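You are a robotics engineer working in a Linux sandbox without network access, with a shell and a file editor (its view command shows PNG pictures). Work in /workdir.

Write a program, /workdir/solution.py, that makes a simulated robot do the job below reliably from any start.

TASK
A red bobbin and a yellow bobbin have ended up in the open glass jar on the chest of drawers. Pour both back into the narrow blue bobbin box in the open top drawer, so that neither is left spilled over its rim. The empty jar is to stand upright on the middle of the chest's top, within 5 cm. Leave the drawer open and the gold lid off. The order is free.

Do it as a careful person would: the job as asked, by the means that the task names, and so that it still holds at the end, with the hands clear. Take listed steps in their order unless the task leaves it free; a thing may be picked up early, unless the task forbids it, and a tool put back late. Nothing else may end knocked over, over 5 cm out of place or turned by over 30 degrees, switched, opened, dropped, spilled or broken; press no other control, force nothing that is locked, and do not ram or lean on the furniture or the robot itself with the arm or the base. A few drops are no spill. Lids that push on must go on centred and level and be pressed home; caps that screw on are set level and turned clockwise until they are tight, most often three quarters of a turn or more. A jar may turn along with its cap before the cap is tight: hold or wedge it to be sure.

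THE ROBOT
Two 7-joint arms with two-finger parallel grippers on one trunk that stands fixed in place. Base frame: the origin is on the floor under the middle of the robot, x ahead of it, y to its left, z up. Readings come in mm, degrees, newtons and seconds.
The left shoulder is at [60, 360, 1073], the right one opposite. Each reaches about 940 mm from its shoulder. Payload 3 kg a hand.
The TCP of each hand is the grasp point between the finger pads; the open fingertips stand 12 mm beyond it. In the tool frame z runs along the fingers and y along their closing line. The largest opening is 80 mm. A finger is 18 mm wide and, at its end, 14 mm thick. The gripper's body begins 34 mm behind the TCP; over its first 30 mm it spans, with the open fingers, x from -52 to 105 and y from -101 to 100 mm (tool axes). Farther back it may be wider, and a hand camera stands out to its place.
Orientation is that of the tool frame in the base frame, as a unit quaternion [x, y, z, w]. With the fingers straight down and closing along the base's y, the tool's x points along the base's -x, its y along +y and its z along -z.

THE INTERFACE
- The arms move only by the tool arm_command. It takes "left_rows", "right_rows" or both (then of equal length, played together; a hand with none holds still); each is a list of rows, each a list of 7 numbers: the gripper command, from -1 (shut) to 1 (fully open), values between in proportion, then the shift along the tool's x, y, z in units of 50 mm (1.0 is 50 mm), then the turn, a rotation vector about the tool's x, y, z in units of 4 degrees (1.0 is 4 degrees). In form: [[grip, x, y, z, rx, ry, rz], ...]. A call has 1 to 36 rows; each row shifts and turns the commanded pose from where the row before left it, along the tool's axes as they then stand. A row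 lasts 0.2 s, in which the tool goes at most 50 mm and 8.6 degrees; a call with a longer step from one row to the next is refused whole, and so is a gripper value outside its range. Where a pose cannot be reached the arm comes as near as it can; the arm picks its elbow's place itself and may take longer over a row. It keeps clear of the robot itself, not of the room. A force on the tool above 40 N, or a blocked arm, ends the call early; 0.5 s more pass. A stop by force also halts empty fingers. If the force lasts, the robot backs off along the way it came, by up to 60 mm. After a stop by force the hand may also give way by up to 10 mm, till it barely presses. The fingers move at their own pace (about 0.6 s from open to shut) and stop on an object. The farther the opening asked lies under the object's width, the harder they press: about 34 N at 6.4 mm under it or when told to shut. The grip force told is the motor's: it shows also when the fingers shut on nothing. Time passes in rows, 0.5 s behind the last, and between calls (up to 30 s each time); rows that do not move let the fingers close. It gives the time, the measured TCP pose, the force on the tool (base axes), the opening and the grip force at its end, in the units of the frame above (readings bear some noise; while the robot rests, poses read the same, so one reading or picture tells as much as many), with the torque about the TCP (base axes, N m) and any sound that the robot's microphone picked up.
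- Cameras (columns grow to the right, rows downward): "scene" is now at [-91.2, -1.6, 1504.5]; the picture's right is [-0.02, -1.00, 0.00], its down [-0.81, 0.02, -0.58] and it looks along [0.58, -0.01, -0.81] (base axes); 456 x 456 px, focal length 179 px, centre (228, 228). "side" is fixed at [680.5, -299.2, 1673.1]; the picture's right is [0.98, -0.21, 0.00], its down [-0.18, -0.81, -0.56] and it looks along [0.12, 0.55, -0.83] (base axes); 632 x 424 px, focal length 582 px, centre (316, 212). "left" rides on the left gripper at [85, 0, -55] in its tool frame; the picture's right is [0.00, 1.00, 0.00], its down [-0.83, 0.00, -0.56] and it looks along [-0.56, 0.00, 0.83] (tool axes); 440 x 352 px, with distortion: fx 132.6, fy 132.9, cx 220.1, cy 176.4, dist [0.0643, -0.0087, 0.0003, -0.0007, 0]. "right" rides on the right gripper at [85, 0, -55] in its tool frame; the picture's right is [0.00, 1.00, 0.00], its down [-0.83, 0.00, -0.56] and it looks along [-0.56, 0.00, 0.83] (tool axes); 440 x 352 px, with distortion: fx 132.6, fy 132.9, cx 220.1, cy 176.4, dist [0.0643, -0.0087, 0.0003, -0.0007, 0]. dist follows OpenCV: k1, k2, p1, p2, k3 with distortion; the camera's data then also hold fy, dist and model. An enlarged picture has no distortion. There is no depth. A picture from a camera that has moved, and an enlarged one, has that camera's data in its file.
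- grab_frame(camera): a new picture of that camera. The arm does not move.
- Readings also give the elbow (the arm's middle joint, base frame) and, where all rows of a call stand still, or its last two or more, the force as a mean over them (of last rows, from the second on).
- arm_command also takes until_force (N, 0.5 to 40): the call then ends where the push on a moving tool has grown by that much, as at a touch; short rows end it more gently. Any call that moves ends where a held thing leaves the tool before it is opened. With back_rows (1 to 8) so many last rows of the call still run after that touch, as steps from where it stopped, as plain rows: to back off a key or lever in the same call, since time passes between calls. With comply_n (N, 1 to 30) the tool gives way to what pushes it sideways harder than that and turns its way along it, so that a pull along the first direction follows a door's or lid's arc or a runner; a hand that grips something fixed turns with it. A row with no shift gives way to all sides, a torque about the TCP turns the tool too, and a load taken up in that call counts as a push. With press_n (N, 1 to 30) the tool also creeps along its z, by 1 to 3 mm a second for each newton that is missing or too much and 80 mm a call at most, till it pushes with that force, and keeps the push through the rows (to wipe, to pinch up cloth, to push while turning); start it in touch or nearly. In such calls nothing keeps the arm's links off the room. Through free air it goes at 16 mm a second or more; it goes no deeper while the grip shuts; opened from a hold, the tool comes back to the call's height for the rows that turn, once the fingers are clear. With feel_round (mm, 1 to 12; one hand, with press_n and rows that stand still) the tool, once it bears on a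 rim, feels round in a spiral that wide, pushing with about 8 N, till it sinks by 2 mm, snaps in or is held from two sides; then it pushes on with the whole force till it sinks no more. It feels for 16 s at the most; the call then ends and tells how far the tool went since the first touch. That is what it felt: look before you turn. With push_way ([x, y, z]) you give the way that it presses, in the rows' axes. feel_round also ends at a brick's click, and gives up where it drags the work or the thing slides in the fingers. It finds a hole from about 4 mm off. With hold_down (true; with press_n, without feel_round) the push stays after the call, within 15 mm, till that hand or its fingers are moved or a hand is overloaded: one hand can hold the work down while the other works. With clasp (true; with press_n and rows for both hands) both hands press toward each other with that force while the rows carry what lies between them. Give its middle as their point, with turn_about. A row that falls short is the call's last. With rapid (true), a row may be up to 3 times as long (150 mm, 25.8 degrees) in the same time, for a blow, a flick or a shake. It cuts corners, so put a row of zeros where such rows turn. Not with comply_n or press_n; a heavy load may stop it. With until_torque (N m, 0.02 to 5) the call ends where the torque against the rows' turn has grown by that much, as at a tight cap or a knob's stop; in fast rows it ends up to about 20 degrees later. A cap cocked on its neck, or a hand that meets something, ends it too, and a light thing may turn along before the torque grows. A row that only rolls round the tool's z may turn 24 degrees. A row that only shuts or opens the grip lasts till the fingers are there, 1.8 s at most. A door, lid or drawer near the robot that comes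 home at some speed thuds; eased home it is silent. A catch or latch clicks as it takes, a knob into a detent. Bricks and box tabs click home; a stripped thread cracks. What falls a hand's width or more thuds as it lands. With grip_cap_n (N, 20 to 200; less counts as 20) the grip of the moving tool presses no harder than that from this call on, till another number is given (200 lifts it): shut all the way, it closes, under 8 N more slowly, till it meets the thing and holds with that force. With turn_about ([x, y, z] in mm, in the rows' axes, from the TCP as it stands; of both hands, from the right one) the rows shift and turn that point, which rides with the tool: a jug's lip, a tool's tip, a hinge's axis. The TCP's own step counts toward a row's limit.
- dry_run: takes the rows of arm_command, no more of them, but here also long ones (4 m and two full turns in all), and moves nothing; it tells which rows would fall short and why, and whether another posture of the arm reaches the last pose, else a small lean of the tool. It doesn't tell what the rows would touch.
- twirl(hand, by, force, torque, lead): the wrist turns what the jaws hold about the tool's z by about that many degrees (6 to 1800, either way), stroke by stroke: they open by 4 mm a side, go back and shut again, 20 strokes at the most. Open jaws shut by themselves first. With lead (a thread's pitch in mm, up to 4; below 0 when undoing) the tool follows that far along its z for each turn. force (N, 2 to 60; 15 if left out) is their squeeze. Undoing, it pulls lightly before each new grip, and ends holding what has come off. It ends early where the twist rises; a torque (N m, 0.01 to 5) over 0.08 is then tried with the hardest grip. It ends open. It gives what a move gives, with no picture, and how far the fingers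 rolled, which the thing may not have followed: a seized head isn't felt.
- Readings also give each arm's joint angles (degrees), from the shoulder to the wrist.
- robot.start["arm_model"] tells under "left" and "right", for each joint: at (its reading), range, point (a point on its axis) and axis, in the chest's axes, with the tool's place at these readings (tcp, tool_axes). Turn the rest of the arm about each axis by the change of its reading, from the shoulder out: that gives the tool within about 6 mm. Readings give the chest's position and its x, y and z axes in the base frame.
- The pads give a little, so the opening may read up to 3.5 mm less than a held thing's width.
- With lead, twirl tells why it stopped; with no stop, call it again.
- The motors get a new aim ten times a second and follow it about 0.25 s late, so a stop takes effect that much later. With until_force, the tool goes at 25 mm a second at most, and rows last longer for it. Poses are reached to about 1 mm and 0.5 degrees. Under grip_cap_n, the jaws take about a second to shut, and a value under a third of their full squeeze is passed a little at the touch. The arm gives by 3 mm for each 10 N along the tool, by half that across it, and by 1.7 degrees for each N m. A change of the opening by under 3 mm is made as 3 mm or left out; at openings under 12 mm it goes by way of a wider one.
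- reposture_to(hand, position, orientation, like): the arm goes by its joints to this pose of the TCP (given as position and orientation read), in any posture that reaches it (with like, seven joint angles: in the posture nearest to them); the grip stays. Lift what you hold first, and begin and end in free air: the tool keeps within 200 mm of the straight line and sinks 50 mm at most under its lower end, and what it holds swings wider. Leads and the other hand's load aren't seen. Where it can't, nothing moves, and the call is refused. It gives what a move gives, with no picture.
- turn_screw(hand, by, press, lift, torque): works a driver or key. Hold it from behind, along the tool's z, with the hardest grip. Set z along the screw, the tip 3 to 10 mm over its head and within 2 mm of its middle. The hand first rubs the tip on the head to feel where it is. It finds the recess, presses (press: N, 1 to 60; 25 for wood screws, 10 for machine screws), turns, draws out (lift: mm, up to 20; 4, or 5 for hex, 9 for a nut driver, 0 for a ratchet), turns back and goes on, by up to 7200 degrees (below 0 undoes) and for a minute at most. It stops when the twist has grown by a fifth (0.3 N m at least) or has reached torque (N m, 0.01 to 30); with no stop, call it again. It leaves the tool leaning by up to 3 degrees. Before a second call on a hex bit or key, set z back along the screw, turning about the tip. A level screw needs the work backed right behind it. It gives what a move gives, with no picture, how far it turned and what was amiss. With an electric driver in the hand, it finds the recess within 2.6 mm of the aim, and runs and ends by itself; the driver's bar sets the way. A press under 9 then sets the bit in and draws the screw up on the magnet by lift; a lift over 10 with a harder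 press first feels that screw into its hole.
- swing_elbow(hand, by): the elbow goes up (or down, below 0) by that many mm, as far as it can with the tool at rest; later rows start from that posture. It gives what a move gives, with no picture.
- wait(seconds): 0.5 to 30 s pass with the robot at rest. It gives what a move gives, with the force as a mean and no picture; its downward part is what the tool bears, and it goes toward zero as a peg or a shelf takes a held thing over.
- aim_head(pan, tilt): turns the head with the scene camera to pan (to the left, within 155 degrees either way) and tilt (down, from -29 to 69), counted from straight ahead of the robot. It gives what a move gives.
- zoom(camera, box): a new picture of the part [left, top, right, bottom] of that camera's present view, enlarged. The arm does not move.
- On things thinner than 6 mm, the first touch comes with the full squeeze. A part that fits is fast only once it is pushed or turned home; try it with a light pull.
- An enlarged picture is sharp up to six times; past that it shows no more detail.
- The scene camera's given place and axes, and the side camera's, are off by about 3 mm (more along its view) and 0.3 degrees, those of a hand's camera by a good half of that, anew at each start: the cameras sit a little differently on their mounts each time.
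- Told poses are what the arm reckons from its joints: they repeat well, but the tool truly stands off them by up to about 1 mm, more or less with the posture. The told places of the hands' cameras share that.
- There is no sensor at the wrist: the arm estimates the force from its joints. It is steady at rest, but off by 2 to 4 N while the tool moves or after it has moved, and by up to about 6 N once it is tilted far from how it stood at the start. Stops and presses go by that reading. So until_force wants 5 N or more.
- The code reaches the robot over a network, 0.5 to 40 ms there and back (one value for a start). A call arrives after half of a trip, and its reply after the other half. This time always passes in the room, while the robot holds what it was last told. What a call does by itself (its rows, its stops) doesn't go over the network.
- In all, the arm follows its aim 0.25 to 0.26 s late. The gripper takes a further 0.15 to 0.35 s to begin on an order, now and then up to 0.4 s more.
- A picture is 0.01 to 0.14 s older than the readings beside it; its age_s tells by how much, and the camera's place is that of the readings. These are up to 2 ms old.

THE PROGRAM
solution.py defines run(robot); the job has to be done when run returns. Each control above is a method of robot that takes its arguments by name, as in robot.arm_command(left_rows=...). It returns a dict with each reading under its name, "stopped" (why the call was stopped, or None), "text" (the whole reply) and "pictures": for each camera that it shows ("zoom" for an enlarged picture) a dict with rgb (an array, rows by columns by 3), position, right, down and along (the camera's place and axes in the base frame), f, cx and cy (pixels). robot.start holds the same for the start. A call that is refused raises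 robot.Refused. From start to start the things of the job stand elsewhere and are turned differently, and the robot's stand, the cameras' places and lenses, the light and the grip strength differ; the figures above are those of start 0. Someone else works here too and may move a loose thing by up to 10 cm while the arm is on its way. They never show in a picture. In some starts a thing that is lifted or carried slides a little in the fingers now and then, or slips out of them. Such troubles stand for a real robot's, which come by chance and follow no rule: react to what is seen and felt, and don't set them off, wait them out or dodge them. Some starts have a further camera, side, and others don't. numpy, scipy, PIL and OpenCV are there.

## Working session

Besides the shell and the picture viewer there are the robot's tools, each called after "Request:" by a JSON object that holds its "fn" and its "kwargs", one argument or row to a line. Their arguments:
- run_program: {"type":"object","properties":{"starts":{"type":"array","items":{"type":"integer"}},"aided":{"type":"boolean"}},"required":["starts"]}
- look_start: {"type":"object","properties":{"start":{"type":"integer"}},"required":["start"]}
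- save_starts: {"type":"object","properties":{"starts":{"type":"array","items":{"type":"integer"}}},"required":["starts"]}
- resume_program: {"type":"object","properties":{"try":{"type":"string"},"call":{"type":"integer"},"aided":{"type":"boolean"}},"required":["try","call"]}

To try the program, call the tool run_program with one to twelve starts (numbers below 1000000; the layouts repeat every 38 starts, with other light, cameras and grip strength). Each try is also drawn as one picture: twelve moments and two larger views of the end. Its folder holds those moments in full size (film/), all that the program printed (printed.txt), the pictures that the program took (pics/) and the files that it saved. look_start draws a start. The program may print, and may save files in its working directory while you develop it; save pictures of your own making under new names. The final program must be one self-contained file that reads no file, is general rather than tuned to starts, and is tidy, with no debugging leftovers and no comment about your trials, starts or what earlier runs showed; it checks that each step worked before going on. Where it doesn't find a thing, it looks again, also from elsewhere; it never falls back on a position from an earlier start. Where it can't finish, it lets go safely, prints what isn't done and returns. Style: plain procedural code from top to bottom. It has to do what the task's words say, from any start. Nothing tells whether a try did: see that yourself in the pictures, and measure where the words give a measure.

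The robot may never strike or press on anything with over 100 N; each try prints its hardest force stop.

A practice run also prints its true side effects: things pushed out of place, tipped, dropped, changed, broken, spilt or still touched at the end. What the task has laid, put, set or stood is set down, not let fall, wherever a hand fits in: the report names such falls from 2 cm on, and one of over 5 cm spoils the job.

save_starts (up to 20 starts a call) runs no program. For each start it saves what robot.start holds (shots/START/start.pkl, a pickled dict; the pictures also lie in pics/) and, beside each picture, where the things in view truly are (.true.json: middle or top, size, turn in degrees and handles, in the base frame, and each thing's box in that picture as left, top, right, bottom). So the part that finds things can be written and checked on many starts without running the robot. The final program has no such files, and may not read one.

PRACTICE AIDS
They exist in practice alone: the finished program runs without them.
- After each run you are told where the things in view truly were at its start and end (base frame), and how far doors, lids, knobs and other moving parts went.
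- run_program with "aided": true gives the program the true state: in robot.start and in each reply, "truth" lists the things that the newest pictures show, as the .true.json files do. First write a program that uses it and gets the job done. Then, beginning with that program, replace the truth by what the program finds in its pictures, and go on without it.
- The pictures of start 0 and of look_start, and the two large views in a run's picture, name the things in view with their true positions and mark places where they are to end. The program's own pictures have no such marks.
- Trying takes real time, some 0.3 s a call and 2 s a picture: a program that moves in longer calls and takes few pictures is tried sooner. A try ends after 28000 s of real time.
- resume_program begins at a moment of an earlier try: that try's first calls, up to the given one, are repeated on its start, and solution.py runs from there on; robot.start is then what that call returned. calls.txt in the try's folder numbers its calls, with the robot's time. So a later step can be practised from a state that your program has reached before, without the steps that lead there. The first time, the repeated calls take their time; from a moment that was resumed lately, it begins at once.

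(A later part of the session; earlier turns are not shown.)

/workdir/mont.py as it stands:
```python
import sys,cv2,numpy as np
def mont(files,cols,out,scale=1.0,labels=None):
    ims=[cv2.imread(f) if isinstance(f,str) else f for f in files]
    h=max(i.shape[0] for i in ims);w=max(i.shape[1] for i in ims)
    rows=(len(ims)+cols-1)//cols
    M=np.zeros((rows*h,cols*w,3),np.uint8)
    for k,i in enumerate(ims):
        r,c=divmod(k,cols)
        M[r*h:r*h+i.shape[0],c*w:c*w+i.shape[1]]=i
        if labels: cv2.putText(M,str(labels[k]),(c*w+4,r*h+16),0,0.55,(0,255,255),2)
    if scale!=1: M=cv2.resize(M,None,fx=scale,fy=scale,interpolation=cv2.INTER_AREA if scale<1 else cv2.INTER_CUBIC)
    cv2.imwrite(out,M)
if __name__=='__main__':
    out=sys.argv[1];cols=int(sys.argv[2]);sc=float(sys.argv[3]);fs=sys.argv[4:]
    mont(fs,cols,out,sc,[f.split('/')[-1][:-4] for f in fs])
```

Request:
{"fn": "run_program", "kwargs": {
  "starts": [0,1,10],
  "aided": true
}}

```text
start 0: the program ran to its end; ended at 73 s after 39 calls; force stops 0; side effects: none; picture: runs/005_start0/film.png
truly, at the start (base frame, mm): button jar middle [700.0, 108.0, 896.0], turned -90.0 degrees; bobbin box top [568.0, 292.0, 638.0], turned 93.0 degrees; cloth chest top top [798.0, 270.0, 850.0], turned -90.0 degrees; thread bobbin middle [700.0, 121.0, 860.0], turned -90.0 degrees; bobbin box middle [568.0, 292.0, 643.0], turned 93.0 degrees; thread bobbin middle [700.0, 95.0, 860.0], turned -90.0 degrees; jar lid middle [800.0, -12.0, 857.0], turned -90.0 degrees
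truly, at the end (base frame, mm): button jar middle [799.0, 270.0, 896.0], turned -90.0 degrees; bobbin box top [568.0, 292.0, 638.0], turned 93.0 degrees; cloth chest top top [798.0, 270.0, 850.0], turned -90.0 degrees; thread bobbin middle [545.0, 331.0, 650.0], turned 99.0 degrees; bobbin box middle [568.0, 292.0, 643.0], turned 93.0 degrees; thread bobbin middle [587.0, 319.0, 650.0], turned 96.0 degrees; jar lid middle [800.0, -12.0, 857.0], turned -90.0 degrees; top cloth chest drawer middle [423.0, 270.0, 684.0], slid to 310.0 (shut 0.0, open 313.0)
truly, parts that move: top cloth chest drawer slides from 0 (shut) to 313 (open) mm: 310 at the start, 310 to 310 on the way, 310 at the end; middle cloth chest drawer slides from 0 (shut) to 313 (open) mm: 0 at the start, 0 to 0 on the way, 0 at the end
  0.  -0.8] 85 box [568. 292.  93.] [(array([ 10.,  19., -84.]), 86), (array([ 22.,   3., -84.]), 85)]
100 40.4 None [  79.    73.1  -55.   138.4  152.3   71.1 -193.7] [0.0, -1.3, 0.9] 71.4 34.4 []
    100 jar [ 0.2 -0.1 -1. ] 100 box [568. 292.  93.] [(array([ 11.,  20., -83.]), 100), (array([ 22.,   3., -83.]), 100)]
110.0 42.6 None [  71.4   72.1  -53.4  138.5  152.6   82.9 -193.2] [0.6, -1.4, 1.4] 71.4 34.6 []
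    110.0 jar [ 0.5  0.2 -0.3] 110 box [568. 292.  93.] [(array([ 10.,  20., -74.]), 110), (array([ 22.,   4., -74.]), 110)]
120.0 44.8 None [  63.6   71.8  -50.9  137.3  153.    92.4 -191.5] [0.0, -1.5, 1.6] 71.4 33.7 []
    120.0 jar [ 0.8 -0.4 -0.5] 120 box [568. 292.  93.] [(('B', array([ 40.,  21., 650.])), 90), (('B', array([ 29., -21., 650.])), 90)]
130.0 47.0 None [  56.9   71.3  -49.2  136.6  152.7  101.6 -187.6] [-0.5, -0.7, 1.1] 71.4 34.4 []
    130.0 jar [ 0.4  0.6 -0.2] 130 box [568. 292.  93.] [(('B', array([ 40.,  21., 650.])), 90), (('B', array([ 26., -20., 650.])), 90)]
142.0 49.5 None [  49.8   69.3  -46.4  136.5  152.7  109.1 -182.7] [0.2, -2.1, 0.7] 71.4 33.8 []
    142.0 jar [ 0.6 -0.4 -0.7] 142 box [568. 292.  93.] [(('B', array([ 40.,  21., 650.])), 90), (('B', array([ 26., -20., 650.])), 90)]
[[  48.3   68.1  -45.7  136.2  151.3  108.4 -183.7]]
back 54.1 None [  85.7   73.6  -56.4  137.8  150.1   59.4 -192.6] [1.8, 0.2, 1.5] 71.4 33.9 []
    back jar [ 0.7 -0.5 -0.9] 90 box [568. 292.  93.] [(('B', array([ 40.,  21., 650.])), 90), (('B', array([ 26., -20., 650.])), 90)]
station 57.5 None [  78.7   61.4  -82.9  108.3   56.4   67.3 -136.6] [-0.5, 0.0, -0.4] 71.4 34.1 []
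over 67.5 None [  31.3   41.3  -17.7  102.7 -119.7   54.3  -24.9] [2.3, -2.6, 0.7] 71.4 33.7 []
down 69.6 stopped in row 7 (left hand): the force on the tool changed by as much as was asked; the commanded pose now lies on the row's line, as far along as the tool got [  31.3   42.7  -17.5  102.1 -119.3   55.4  -24. ] [2.1, -1.5, 3.7] 71.4 34.2 ["stopped in row 7 (left hand): the force on the tool changed by as much as was asked; the commanded pose now lies on the row's line, as far along as the tool got"]
    down jar [0.9 0.3 0.1] 0 box [568. 292.  93.] [(('B', array([ 40.,  21., 650.])), 90), (('B', array([ 26., -20., 650.])), 90)]
end 73.3 None [  39.4   23.8  -16.2  120.2 -114.6   61.8  -29.7] [3.2, -1.5, 1.1] 80.0 0.0 []
    end jar [100.9  -0.5 -81.1] 0 box [568. 292.  93.] [(('B', array([ 40.,  21., 650.])), 90), (('B', array([ 26., -20., 650.])), 90)]

start 1: the program ran to its end; ended at 78 s after 37 calls; force stops 0; side effects: none; picture: runs/005_start1/film.png
truly, at the start (base frame, mm): button jar middle [750.0, 77.0, 896.0], turned -90.0 degrees; bobbin box top [552.0, 359.0, 638.0], turned -158.0 degrees; cloth chest top top [848.0, 270.0, 850.0], turned -90.0 degrees; thread bobbin middle [750.0, 90.0, 860.0], turned -90.0 degrees; bobbin box middle [552.0, 359.0, 643.0], turned -158.0 degrees; thread bobbin middle [750.0, 64.0, 860.0], turned -90.0 degrees; jar lid middle [850.0, -43.0, 857.0], turned -90.0 degrees
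truly, at the end (base frame, mm): button jar middle [849.0, 270.0, 896.0], turned -90.0 degrees; bobbin box top [552.0, 359.0, 638.0], turned -158.0 degrees; cloth chest top top [848.0, 270.0, 850.0], turned -90.0 degrees; thread bobbin middle [524.0, 343.0, 645.0], turned 153.0 degrees; bobbin box middle [552.0, 359.0, 643.0], turned -158.0 degrees; thread bobbin middle [548.0, 347.0, 650.0], turned -12.0 degrees; jar lid middle [850.0, -43.0, 857.0], turned -90.0 degrees; top cloth chest drawer middle [473.0, 270.0, 684.0], slid to 310.0 (shut 0.0, open 313.0)
truly, parts that move: top cloth chest drawer slides from 0 (shut) to 313 (open) mm: 310 at the start, 310 to 310 on the way, 310 at the end; middle cloth chest drawer slides from 0 (shut) to 313 (open) mm: 0 at the start, 0 to 0 on the way, 0 at the end
 -1.1] 71.4 22.2 []
    low jar [0.3 0.2 0.4] 85 box [ 552.  359. -158.] [(array([ 20.,  10., -83.]), 85), (array([ 20., -11., -82.]), 85)]
100 42.8 None [ 46.7  52.6 -37.6 125.1 115.9  22.3 -42.3] [-0.2, 0.6, -2.3] 71.4 21.8 []
    100 jar [0.6 0.  1. ] 100 box [ 552.  359. -158.] [(array([ 20.,  10., -82.]), 100), (array([ 20., -12., -83.]), 100)]
110.0 44.9 None [ 54.2  59.  -39.5 122.3 127.5  13.7 -46.3] [-0.2, 2.8, -1.8] 71.4 22.3 []
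    110.0 jar [0.3 0.3 0.4] 110 box [ 552.  359. -158.] [(array([ 20.,  10., -75.]), 111), (array([ 20., -11., -75.]), 110)]
120.0 47.0 None [ 61.8  67.6 -42.  118.4 136.1   6.1 -46.1] [-1.2, 2.6, -0.8] 71.4 22.1 []
    120.0 jar [ 0.1 -0.6  0.7] 120 box [ 552.  359. -158.] [(('B', array([ 24.,   3., 645.])), 180), (array([ 17.,  -1., -23.]), 97)]
130.0 49.2 None [ 67.   75.1 -42.5 114.  140.   -4.2 -42.4] [-1.4, 1.2, -0.9] 71.4 22.0 []
    130.0 jar [-0.   0.6  0.5] 130 box [ 552.  359. -158.] [(('B', array([ 24.,   3., 645.])), 180), (array([ 16.,  -0., -22.]), 108)]
142.0 51.7 None [ 70.   83.3 -41.5 107.  142.6 -18.5 -37.4] [-3.2, 1.7, -1.5] 71.4 21.8 []
    142.0 jar [-0.1 -0.1  0.3] 142 box [ 552.  359. -158.] [(('B', array([ 32.,   4., 645.])), 180), (('B', array([  8.,  10., 650.])), 90)]
[[ 70.6  83.8 -42.9 106.4 147.9 -17.9 -42.7]]
back 56.5 None [ 43.7  50.1 -40.3 127.  105.9  34.6 -35.4] [1.0, 0.9, -1.7] 71.4 22.0 []
    back jar [ 0.5 -0.3  0.5] 90 box [ 552.  359. -158.] [(('B', array([ 32.,   4., 645.])), 180), (('B', array([  8.,  10., 650.])), 90)]
station 60.0 None [ 42.2  45.9 -56.8  87.5  44.7  78.8  23.4] [0.2, -0.6, -2.5] 71.4 21.2 []
over 72.6 None [  34.2   50.2  -25.4   90.  -113.8   47.1  -27.1] [-3.1, 2.2, 0.4] 71.4 21.8 []
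down 74.8 stopped in row 7 (left hand): the force on the tool changed by as much as was asked; the commanded pose now lies on the row's line, as far along as the tool got [  33.8   51.4  -25.    89.1 -113.1   47.2  -27.2] [-2.5, 3.2, 2.0] 71.4 22.2 ["stopped in row 7 (left hand): the force on the tool changed by as much as was asked; the commanded pose now lies on the row's line, as far along as the tool got"]
    down jar [ 0.2 -0.2  0.3] 0 box [ 552.  359. -158.] [(('B', array([ 32.,   4., 645.])), 180), (('B', array([  8.,  10., 650.])), 90)]
end 78.4 None [  44.4   32.   -25.7  109.5 -111.4   54.   -31. ] [-2.8, 1.7, 2.1] 80.0 0.1 []
    end jar [100.3  -0.3 -79.6] 0 box [ 552.  359. -158.] [(('B', array([ 32.,   4., 645.])), 180), (('B', array([  8.,  10., 650.])), 90)]

start 10: the program ran to its end; ended at 73 s after 39 calls; force stops 0; side effects: none; picture: runs/005_start10/film.png
truly, at the start (base frame, mm): button jar middle [809.0, 150.0, 896.0], turned -90.0 degrees; bobbin box top [716.0, 319.0, 638.0], turned 1.0 degrees; cloth chest top top [948.0, 270.0, 850.0], turned -90.0 degrees; thread bobbin middle [809.0, 163.0, 860.0], turned -90.0 degrees; bobbin box middle [716.0, 319.0, 643.0], turned 1.0 degrees; thread bobbin middle [809.0, 137.0, 860.0], turned -90.0 degrees
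truly, at the end (base frame, mm): button jar middle [949.0, 270.0, 896.0], turned -90.0 degrees; bobbin box top [716.0, 319.0, 638.0], turned 1.0 degrees; cloth chest top top [948.0, 270.0, 850.0], turned -90.0 degrees; thread bobbin middle [691.0, 323.0, 650.0], turned -33.0 degrees; bobbin box middle [716.0, 319.0, 643.0], turned 1.0 degrees; thread bobbin middle [759.0, 321.0, 650.0], turned 169.0 degrees; jar lid middle [909.0, 30.0, 857.0], turned -90.0 degrees; top cloth chest drawer middle [572.0, 270.0, 684.0], slid to 310.0 (shut 0.0, open 313.0)
truly, parts that move: top cloth chest drawer slides from 0 (shut) to 313 (open) mm: 310 at the start, 310 to 310 on the way, 310 at the end; middle cloth chest drawer slides from 0 (shut) to 313 (open) mm: 0 at the start, 0 to 0 on the way, 0 at the end
[]
    low jar [-0.4  0.3  0.3] 85 box [716. 319.   1.] [(array([ 18.,  11., -83.]), 86), (array([ 20.,  -8., -83.]), 86)]
100 39.7 None [  51.5   62.8  -41.7  109.3  133.5   37.2 -181.2] [-2.0, 0.5, -2.1] 71.5 35.9 []
    100 jar [-0.2 -0.6  0.4] 100 box [716. 319.   1.] [(array([ 18.,  12., -82.]), 101), (array([ 20.,  -7., -81.]), 102)]
110.0 41.8 None [  46.    60.5  -40.4  110.6  129.    46.7 -178.1] [-2.2, 1.4, -3.0] 71.5 35.4 []
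    110.0 jar [ 0.   0.4 -0.1] 110 box [716. 319.   1.] [(array([ 18.,  12., -39.]), 107), (array([ 15.,  11., -21.]), 176)]
120.0 44.0 None [  40.    59.4  -38.7  111.1  126.4   57.1 -175.9] [-1.4, 3.2, -2.9] 71.5 36.2 []
    120.0 jar [ 0.3 -0.2  0.5] 121 box [716. 319.   1.] [(array([ 19.,  11., -38.]), 121), (array([ 15.,  12., -20.]), 173)]
130.0 46.1 None [  34.1   59.3  -37.2  110.6  123.8   66.3 -173.3] [-1.6, 3.7, -4.3] 71.5 35.7 []
    130.0 jar [ 0.3  0.5 -0.1] 130 box [716. 319.   1.] [(array([13., 10., -4.]), 125), (array([ 6.,  3., 18.]), 67)]
142.0 48.4 None [  26.2   60.7  -34.8  107.9  120.3   78.3 -169.4] [-4.8, 1.8, -5.3] 71.5 35.6 []
    142.0 jar [ 0.1 -0.1 -0.4] 143 box [716. 319.   1.] [(('B', array([-25.,   4., 650.])), 90), (('B', array([ 43.,   1., 650.])), 90)]
[[  24.3   59.6  -32.8  107.7  119.    76.5 -170. ]]
back 52.9 None [  55.1   64.7  -41.9  106.9  134.1   26.8 -183.2] [-1.2, 1.0, -2.3] 71.5 35.9 []
    back jar [-0.3 -0.1 -0.1] 90 box [716. 319.   1.] [(('B', array([-25.,   4., 650.])), 90), (('B', array([ 43.,   1., 650.])), 90)]
station 56.6 None [  70.2   47.2  -69.7  103.6   37.2   61.9 -106.9] [-0.8, -1.5, -0.7] 71.5 35.9 []
over 66.8 None [  18.    66.5  -12.3   56.6 -109.    44.   -45.9] [-2.3, -1.4, -1.5] 71.5 35.9 []
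down 69.3 stopped in row 9 (left hand): the force on the tool changed by as much as was asked; the commanded pose now lies on the row's line, as far along as the tool got [  17.9   68.4  -12.4   55.  -108.9   44.1  -45.7] [0.0, -0.8, -1.0] 71.5 35.7 ["stopped in row 9 (left hand): the force on the tool changed by as much as was asked; the commanded pose now lies on the row's line, as far along as the tool got"]
    down jar [0.7 0.3 0.2] 0 box [716. 319.   1.] [(('B', array([-25.,   4., 650.])), 90), (('B', array([ 43.,   1., 650.])), 90)]
end 73.3 None [  29.3   44.2  -15.3   86.6 -110.6   50.3  -40.1] [-1.0, -3.6, 0.2] 80.0 0.0 []
    end jar [100.2  -1.8 -81.9] 0 box [716. 319.   1.] [(('B', array([-25.,   4., 650.])), 90), (('B', array([ 43.,   1., 650.])), 90)]
```

```bash
cd /workdir; python3 mont.py v/a.png 5 0.9 $(ls runs/005_start0/pics/*left.png | sed -n '2,3p;5,12p') $(ls runs/005_start1/pics/*left.png | sed -n '5,14p') ; head -20 runs/005_start0/printed.txt | cut -c1-220; cat runs/005_start0/calls.txt | tr '\n' ';'
```

```text
[np.float64(13.3), np.float64(38.8), np.float64(28.4)]
[[ 65.5 -38.1 -60.3   0.4   9.6   1.6   7.6 649.   15.3  19.7  25.3   0.7]] [16.7  4.9 12.3 19.3]
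pre 19.3 None [ 53.5  26.3  -5.8 119.2 -96.   77.9 -34.2] [2.6, -0.9, 1.6] 80.0 0.1 []
    pre jar [120.    0.9 -60.7] 0 box [568. 292.  93.] [(array([ 126.,   12., -143.]), 0), (array([ 113.,  -10., -143.]), 0)]
near 20.5 None [  49.6   36.1   -8.   113.4 -100.2   74.1  -29.2] [1.9, -3.3, 3.0] 80.0 0.1 []
    near jar [64.8 -1.4 -0.2] 0 box [568. 292.  93.] [(array([ 71.,  10., -83.]), 0), (array([ 58., -13., -83.]), 0)]
at 22.5 None [  45.2   39.1  -10.6  107.9 -104.1   68.7  -30.3] [0.9, -3.4, 2.0] 80.0 0.0 []
shut 24.3 None [  45.1   39.   -10.7  108.1 -104.5   68.5  -30. ] [2.3, -2.3, 2.1] 71.4 33.9 []
lift 25.7 None [  45.2   34.1  -11.   109.9 -103.8   68.   -33.4] [1.9, -2.4, -1.2] 71.4 33.5 []
    lift jar [ 0.7 -0.4  0. ] 0 box [568. 292.  93.] [(array([  7.,  12., -83.]), 0), (array([ -6., -10., -84.]), 0)]
station 29.9 None [ 12.9  17.9  -1.1 112.  -14.1  48.1 -93.4] [1.2, -0.4, -0.1] 71.4 34.3 []
swung 35.3 None [  78.6   61.2  -82.7  108.3   56.    66.9 -136.4] [0.8, -0.4, -1.1] 71.4 34.4 []
[[  79.    65.6  -85.4  107.9   60.3   70.4 -138.1]]
low 38.4 None [  92.8   71.7  -57.3  142.8  152.3   54.5 -194.5] [0.6, -0.5, 0.4] 71.4 33.9 []
    low jar [ 0.   0.  -0.8] 85 box [568. 292.  93.] [(array([ 10.,  19., -84.]), 86), (array([ 22.,   3., -84.]), 85)]
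100 40.4 None [  79.    73.1  -55.   138.4  152.3   71.1 -193.7] [0.0, -1.3, 0.9] 71.4 34.4 []
    100 jar [ 0.2 -0.1 -1. ] 100 box [568. 292.  93.] [(array([ 11.,  20., -83.]), 100), (array([ 22.,   3., -83.]), 100)]
110.0 42.6 None [  71.4   72.1  -53.4  138.5  152.6   82.9 -193.2] [0.6, -1.4, 1.4] 71.4 34.6 []
    110.0 jar [ 0.5  0.2 -0.3] 110 box [568. 292.  93.] [(array([ 10.,  20., -74.]), 110), (array([ 22.,   4., -74.]), 110)]
120.0 44.8 None [  63.6   71.8  -50.9  137.3  153.    92.4 -191.5] [0.0, -1.5, 1.6] 71.4 33.7 []
1 16.4 s arm_command;2 19.3 s reposture_to;3 19.4 s grab_frame;4 20.5 s arm_command;5 20.6 s grab_frame;6 22.5 s arm_command;7 24.3 s arm_command;8 25.7 s arm_command;9 25.7 s grab_frame;10 29.9 s arm_command;11 31.2 s reposture_to;12 32.7 s reposture_to;13 34.0 s reposture_to;14 35.3 s reposture_to;15 38.4 s arm_command;16 38.4 s grab_frame;17 40.4 s arm_command;18 40.4 s grab_frame;19 42.6 s arm_command;20 42.6 s grab_frame;21 44.8 s arm_command;22 44.8 s grab_frame;23 47.0 s arm_command;24 47.0 s grab_frame;25 49.5 s arm_command;26 49.6 s grab_frame;27 54.1 s arm_command;28 54.2 s grab_frame;29 57.5 s arm_command;30 58.9 s reposture_to;31 60.2 s reposture_to;32 61.6 s reposture_to;33 63.0 s reposture_to;34 67.5 s arm_command;35 69.6 s arm_command;36 69.6 s grab_frame;37 70.8 s arm_command;38 73.3 s arm_command;39 73.4 s grab_frame;
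```

View /workdir/v/a.png

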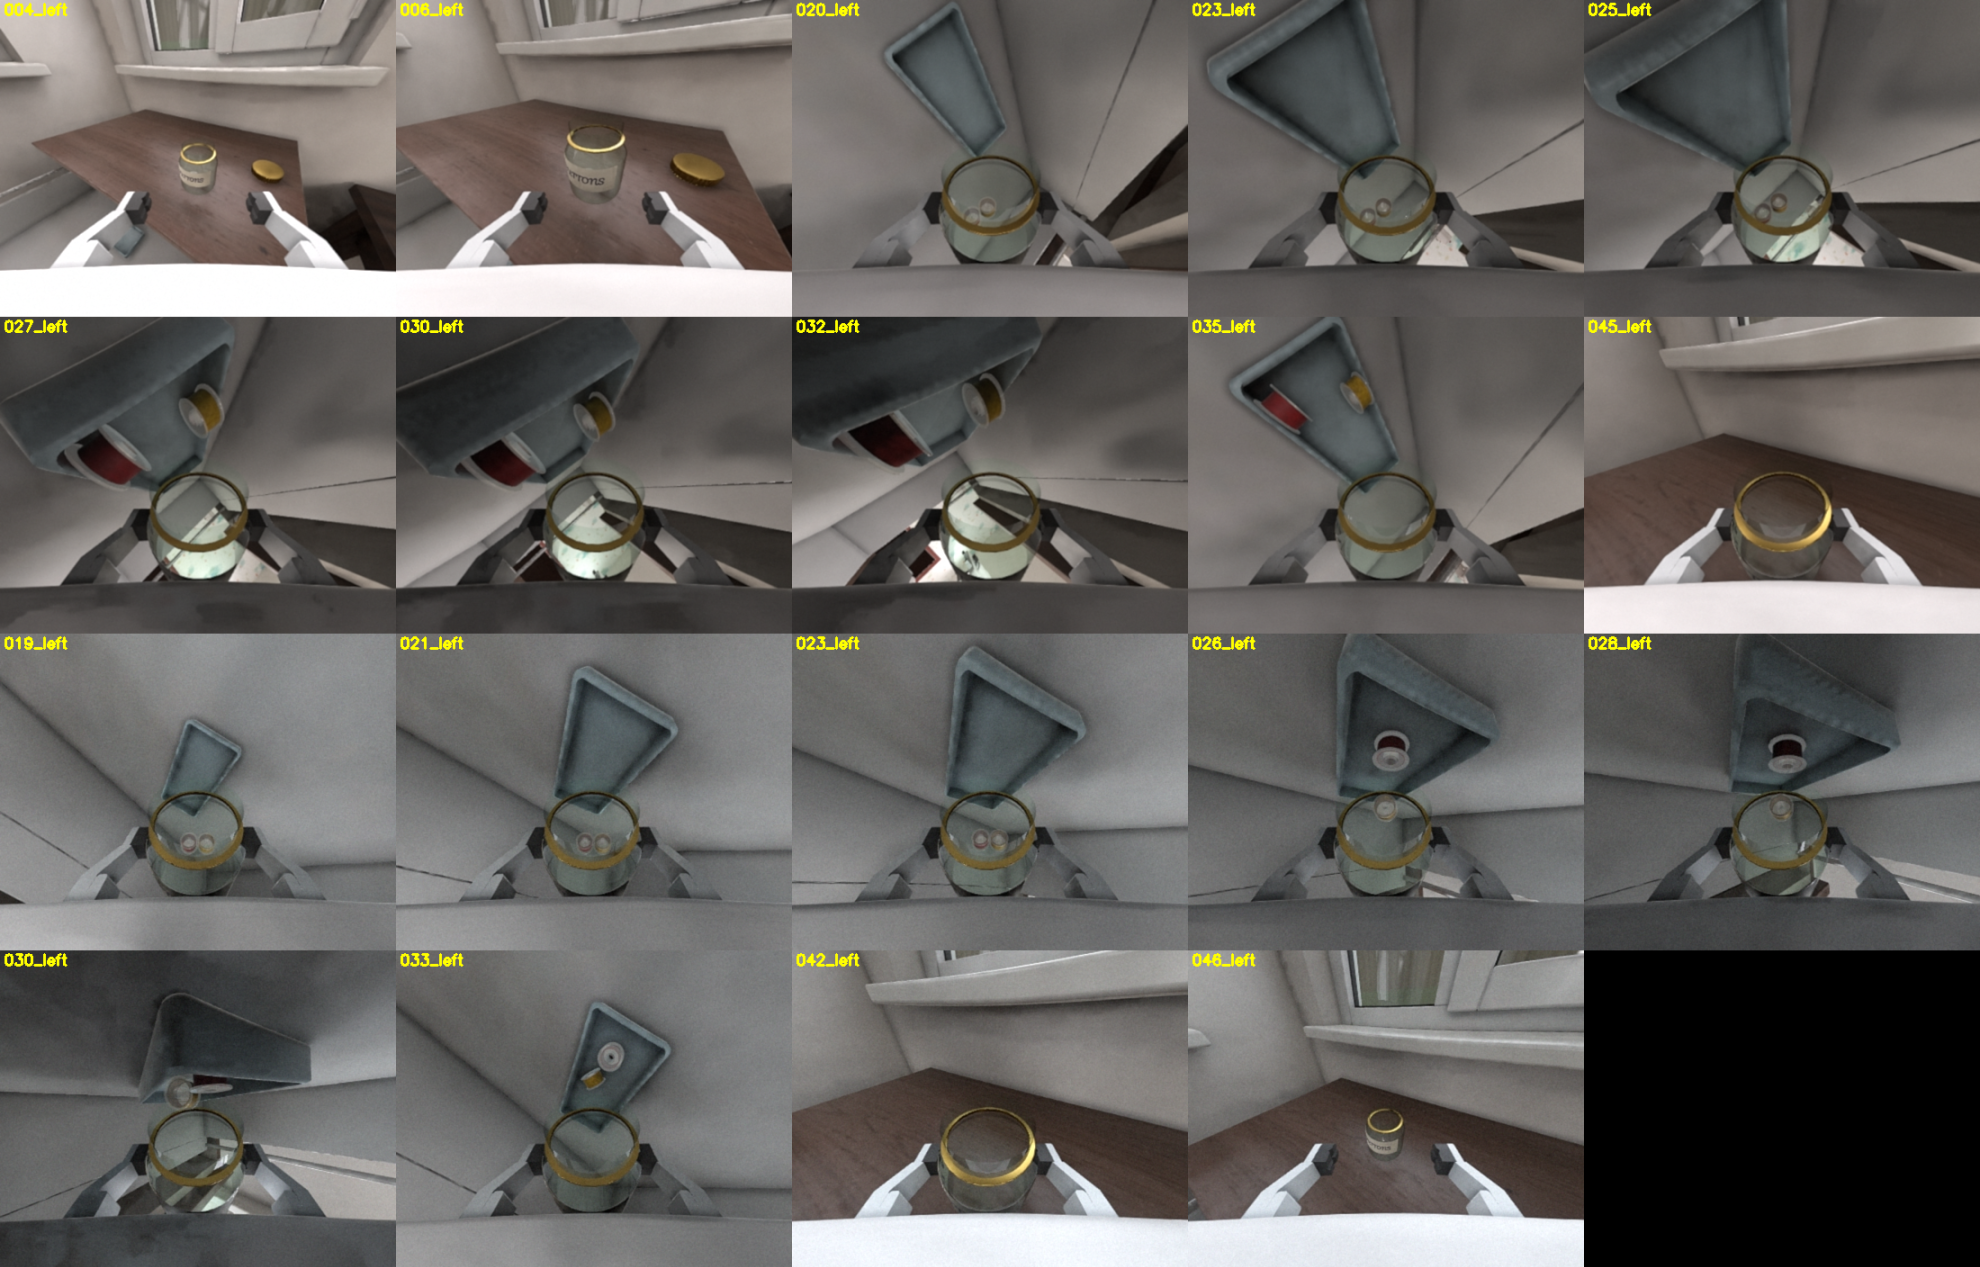

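```bash
cd /workdir; ls; ls parts runs; cat parts/a_head.py parts/b_geom.py
```

```text
dev.py
feas.py
kin.py
mont.py
ov.py
parts
pics
runs
shots
solution.py
start0
t_dbg.py
t_grasp.py
t_grasp2.py
t_plan.py
t_seed.py
tab.py
tri.py
v
wf.py
parts:
a_head.py
b_geom.py
c_plan.py
e_move.py
z_aided.py

runs:
003_start0
004_start0
005_start0
005_start1
005_start10
"""Pour the two bobbins from the jar into the blue box in the drawer, and stand the jar mid-top.

Lengths are in mm and angles in degrees. A pose is (position, rotation matrix).
"""
import cv2
import numpy as np
from scipy.optimize import differential_evolution, least_squares
from scipy.spatial.transform import Rotation

UP = np.array([0.0, 0.0, 1.0])

# The chest. Its frame lies on the floor under the middle of its top, x toward the wall behind it.
TOP_Z, TOP_HALF = 850.0, np.array([210.0, 350.0])
DRAWER_Z = 635.0
FURNITURE = np.array([                    # blocks, as lowest and highest corner
    [-210, -350, 828, 210, 350, 850],     # top
    [-146, -350, 0, 210, 350, 828],       # drawer's back and carcass
    [-511, -335, 600, -485, 335, 827],    # drawer's front
    [-511, 292, 600, 0, 310, 772],        # drawer's sides with their rails
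    [-511, -310, 600, 0, -292, 772],
    [-1500, 440, 0, 300, 900, 2500],      # wall and sill on the left
    [140, -900, 990, 600, 900, 2500],     # sill and window behind
], float)

# The box: half its outer and inner length and width, its floor and its rim.
BOX_OUT, BOX_IN = np.array([57.5, 31.0]), np.array([53.0, 27.0])
BOX_FLOOR_Z, BOX_RIM_Z = 638.0, 651.0
BOX_RIM = np.array([(x, side * 29, BOX_RIM_Z) for side in (-1, 1) for x in np.linspace(-55, 55, 21)]
                   + [(side * 55, y, BOX_RIM_Z) for side in (-1, 1) for y in np.linspace(-24, 24, 10)])

# The jar. Its frame lies in the middle of its mouth, z out of the mouth.
JAR_HEIGHT, JAR_RADIUS, NECK_RADIUS = 93.0, 36.0, 28.0
JAR_DEPTHS, JAR_RADII = [0, 10, 13, 17, 28, 93], [28, 28, 31, 31, 36, 36]

# The hand and wrist as balls (x, y, z, radius) in the tool frame.
HAND_BALLS = np.array(
    [(0, 0, -135, 46), (0, 0, -170, 46), (0, 0, -207, 50), (0, 0, -243, 48), (35, 35, -128, 26),
     (52, 52, -125, 22), (0, 60, -130, 26), (0, 85, -122, 20), (0, -60, -128, 14),
     (92, 0, -66, 21), (62, 0, -84, 12), (-36, 0, -62, 18), (-36, 0, -84, 18)]
    + [(0, y, -55, 22) for y in (-78, -50, -18, 18, 50, 78)]
    + [(0, y, -97, 31) for y in (-72, -36, 36, 72)]
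    + [(0, y, z, r) for y, z, r in ((88, -48, 15), (-88, -48, 15), (42, 3, 11), (-42, 3, 11))], float)
# The forearm and elbow as balls (back from the wrist, aside, radius).
ARM_BALLS = np.array([(0, -5, 50), (0, 35, 52), (0, 80, 52), (50, 82, 45), (100, 78, 42), (150, 50, 52),
                      (200, 10, 60), (260, 0, 62), (320, 0, 66)], float)
ELBOW_RADIUS = 115.0


# ---------------------------------------------------------------- geometry

def turn(heading, tilt=0.0, roll=0.0):
    """Rotation matrices for turns about z, the new y and the new z; the angles may be arrays."""
    angles = np.stack(np.broadcast_arrays(heading, tilt, roll), -1)
    return Rotation.from_euler("ZYZ", angles, degrees=True).as_matrix()


def apply(rotation, vector):
    return np.einsum("...ij,...j->...i", rotation, vector)


def flip(rotation):
    return np.swapaxes(rotation, -1, -2)


def to_base(place, points):
    """Points given in the frame of a thing that stands at place = (x, y, yaw)."""
    return np.asarray(points, float) @ turn(place[2]).T + [place[0], place[1], 0]


def from_base(place, points):
    return (np.asarray(points, float) - [place[0], place[1], 0]) @ turn(place[2])


def tool_for(jar, hold):
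    """The tool's pose that puts the jar at a pose; hold is the jar's pose in the tool frame."""
    rotation = jar[1] @ hold[1].T
    return jar[0] - apply(rotation, hold[0]), rotation


def jar_at(tool, hold):
    return tool[0] + apply(tool[1], hold[0]), tool[1] @ hold[1]


def block_gap(points, low, high):
    """Signed distance of points from an upright block."""
    beyond = np.maximum(low - points, points - high)
    return np.sqrt((np.maximum(beyond, 0) ** 2).sum(-1)) + np.minimum(beyond.max(-1), 0)


# ---------------------------------------------------------------- the arm's model

def arm_model(start):
    """The left arm's joints and tool in the base frame."""
    told = start["arm_model"]["left"]
    origin, axes = np.array(start["chest position"]), np.array(start["chest axes"])
    return {"at": np.array(told["at"]), "range": np.array(told["range"]),
            "point": np.array(told["point"]) @ axes + origin, "axis": np.array(told["axis"]) @ axes,
            "tcp": np.array(told["tcp"]) @ axes + origin, "tool": (np.array(told["tool_axes"]) @ axes).T}


def arm_links(arm, joints):
    """For rows of joint angles: the tool's pose, and a point on and the direction of each axis."""
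    rotation, shift, points, axes = np.eye(3), np.zeros(3), [], []
    for k, (point, axis) in enumerate(zip(arm["point"], arm["axis"])):
        step = Rotation.from_rotvec(np.outer(joints[:, k] - arm["at"][k], axis), degrees=True).as_matrix()
        shift = shift + apply(rotation, point - step @ point)
        rotation = rotation @ step
        points.append(rotation @ point + shift)
        axes.append(rotation @ axis)
    return (rotation @ arm["tcp"] + shift, rotation @ arm["tool"]), np.stack(points, 1), np.stack(axes, 1)


def arm_follow(arm, joints, tool, rounds=2):
    """The joint angles after a short move to a tool pose, made with the least joint motion."""
    for _ in range(rounds):
        (position, rotation), points, axes = arm_links(arm, joints)
        jacobian = np.concatenate([np.cross(axes, position[:, None] - points) / 1000, axes], 2)
        error = np.hstack([(tool[0] - position) / 1000, Rotation.from_matrix(tool[1] @ flip(rotation)).as_rotvec()])
        weights = np.linalg.solve(flip(jacobian) @ jacobian + 2e-4 * np.eye(6), error[..., None])
        joints = joints + np.degrees(jacobian @ weights)[..., 0]
    return joints


def arm_gaps(arm, joints, tool, hold, chest, box):
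    """The least gap to the furniture, the least gap to the box and the drawer's floor, and the
    joints' least margin (lessened where the tool falls short), for rows of joint angles."""
    (position, rotation), points, axes = arm_links(arm, joints)
    hand = position[:, None] + HAND_BALLS[:, :3] @ flip(rotation)
    forearm = points[:, 4:5] + ARM_BALLS[:, :1] * axes[:, 4:5] - ARM_BALLS[:, 1:2] * axes[:, 5:6]
    mouth, jar_axes = jar_at((position, rotation), hold)
    jar = mouth[:, None] - np.array([[18], [45], [70]]) * jar_axes[:, None, :, 2]
    balls = from_base(chest, np.concatenate([hand, forearm, jar, points[:, 3:4]], 1))
    radii = np.r_[HAND_BALLS[:, 3], ARM_BALLS[:, 2], 34, 39, 42, ELBOW_RADIUS]
    furniture = np.min([block_gap(balls, block[:3], block[3:]) for block in FURNITURE], 0) - radii

    over_box = block_gap(from_base(box, hand), np.r_[-BOX_OUT, 0], np.r_[BOX_OUT, BOX_RIM_Z])
    hand_low = np.minimum(over_box, hand[..., 2] - DRAWER_Z) - HAND_BALLS[:, 3]
    rim = (to_base(box, BOX_RIM) - mouth[:, None]) @ jar_axes
    depth = -rim[..., 2]
    jar_low = np.maximum(np.hypot(rim[..., 0], rim[..., 1]) - np.interp(depth, JAR_DEPTHS, JAR_RADII),
                         np.maximum(-depth, depth - JAR_HEIGHT))

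    margin = np.minimum(joints - arm["range"][:, 0], arm["range"][:, 1] - joints).min(1)
    short = np.linalg.norm(position - tool[0], axis=1)
    return furniture.min(1), np.minimum(hand_low.min(1), jar_low.min(1)), margin - np.maximum(short - 3, 0)
```

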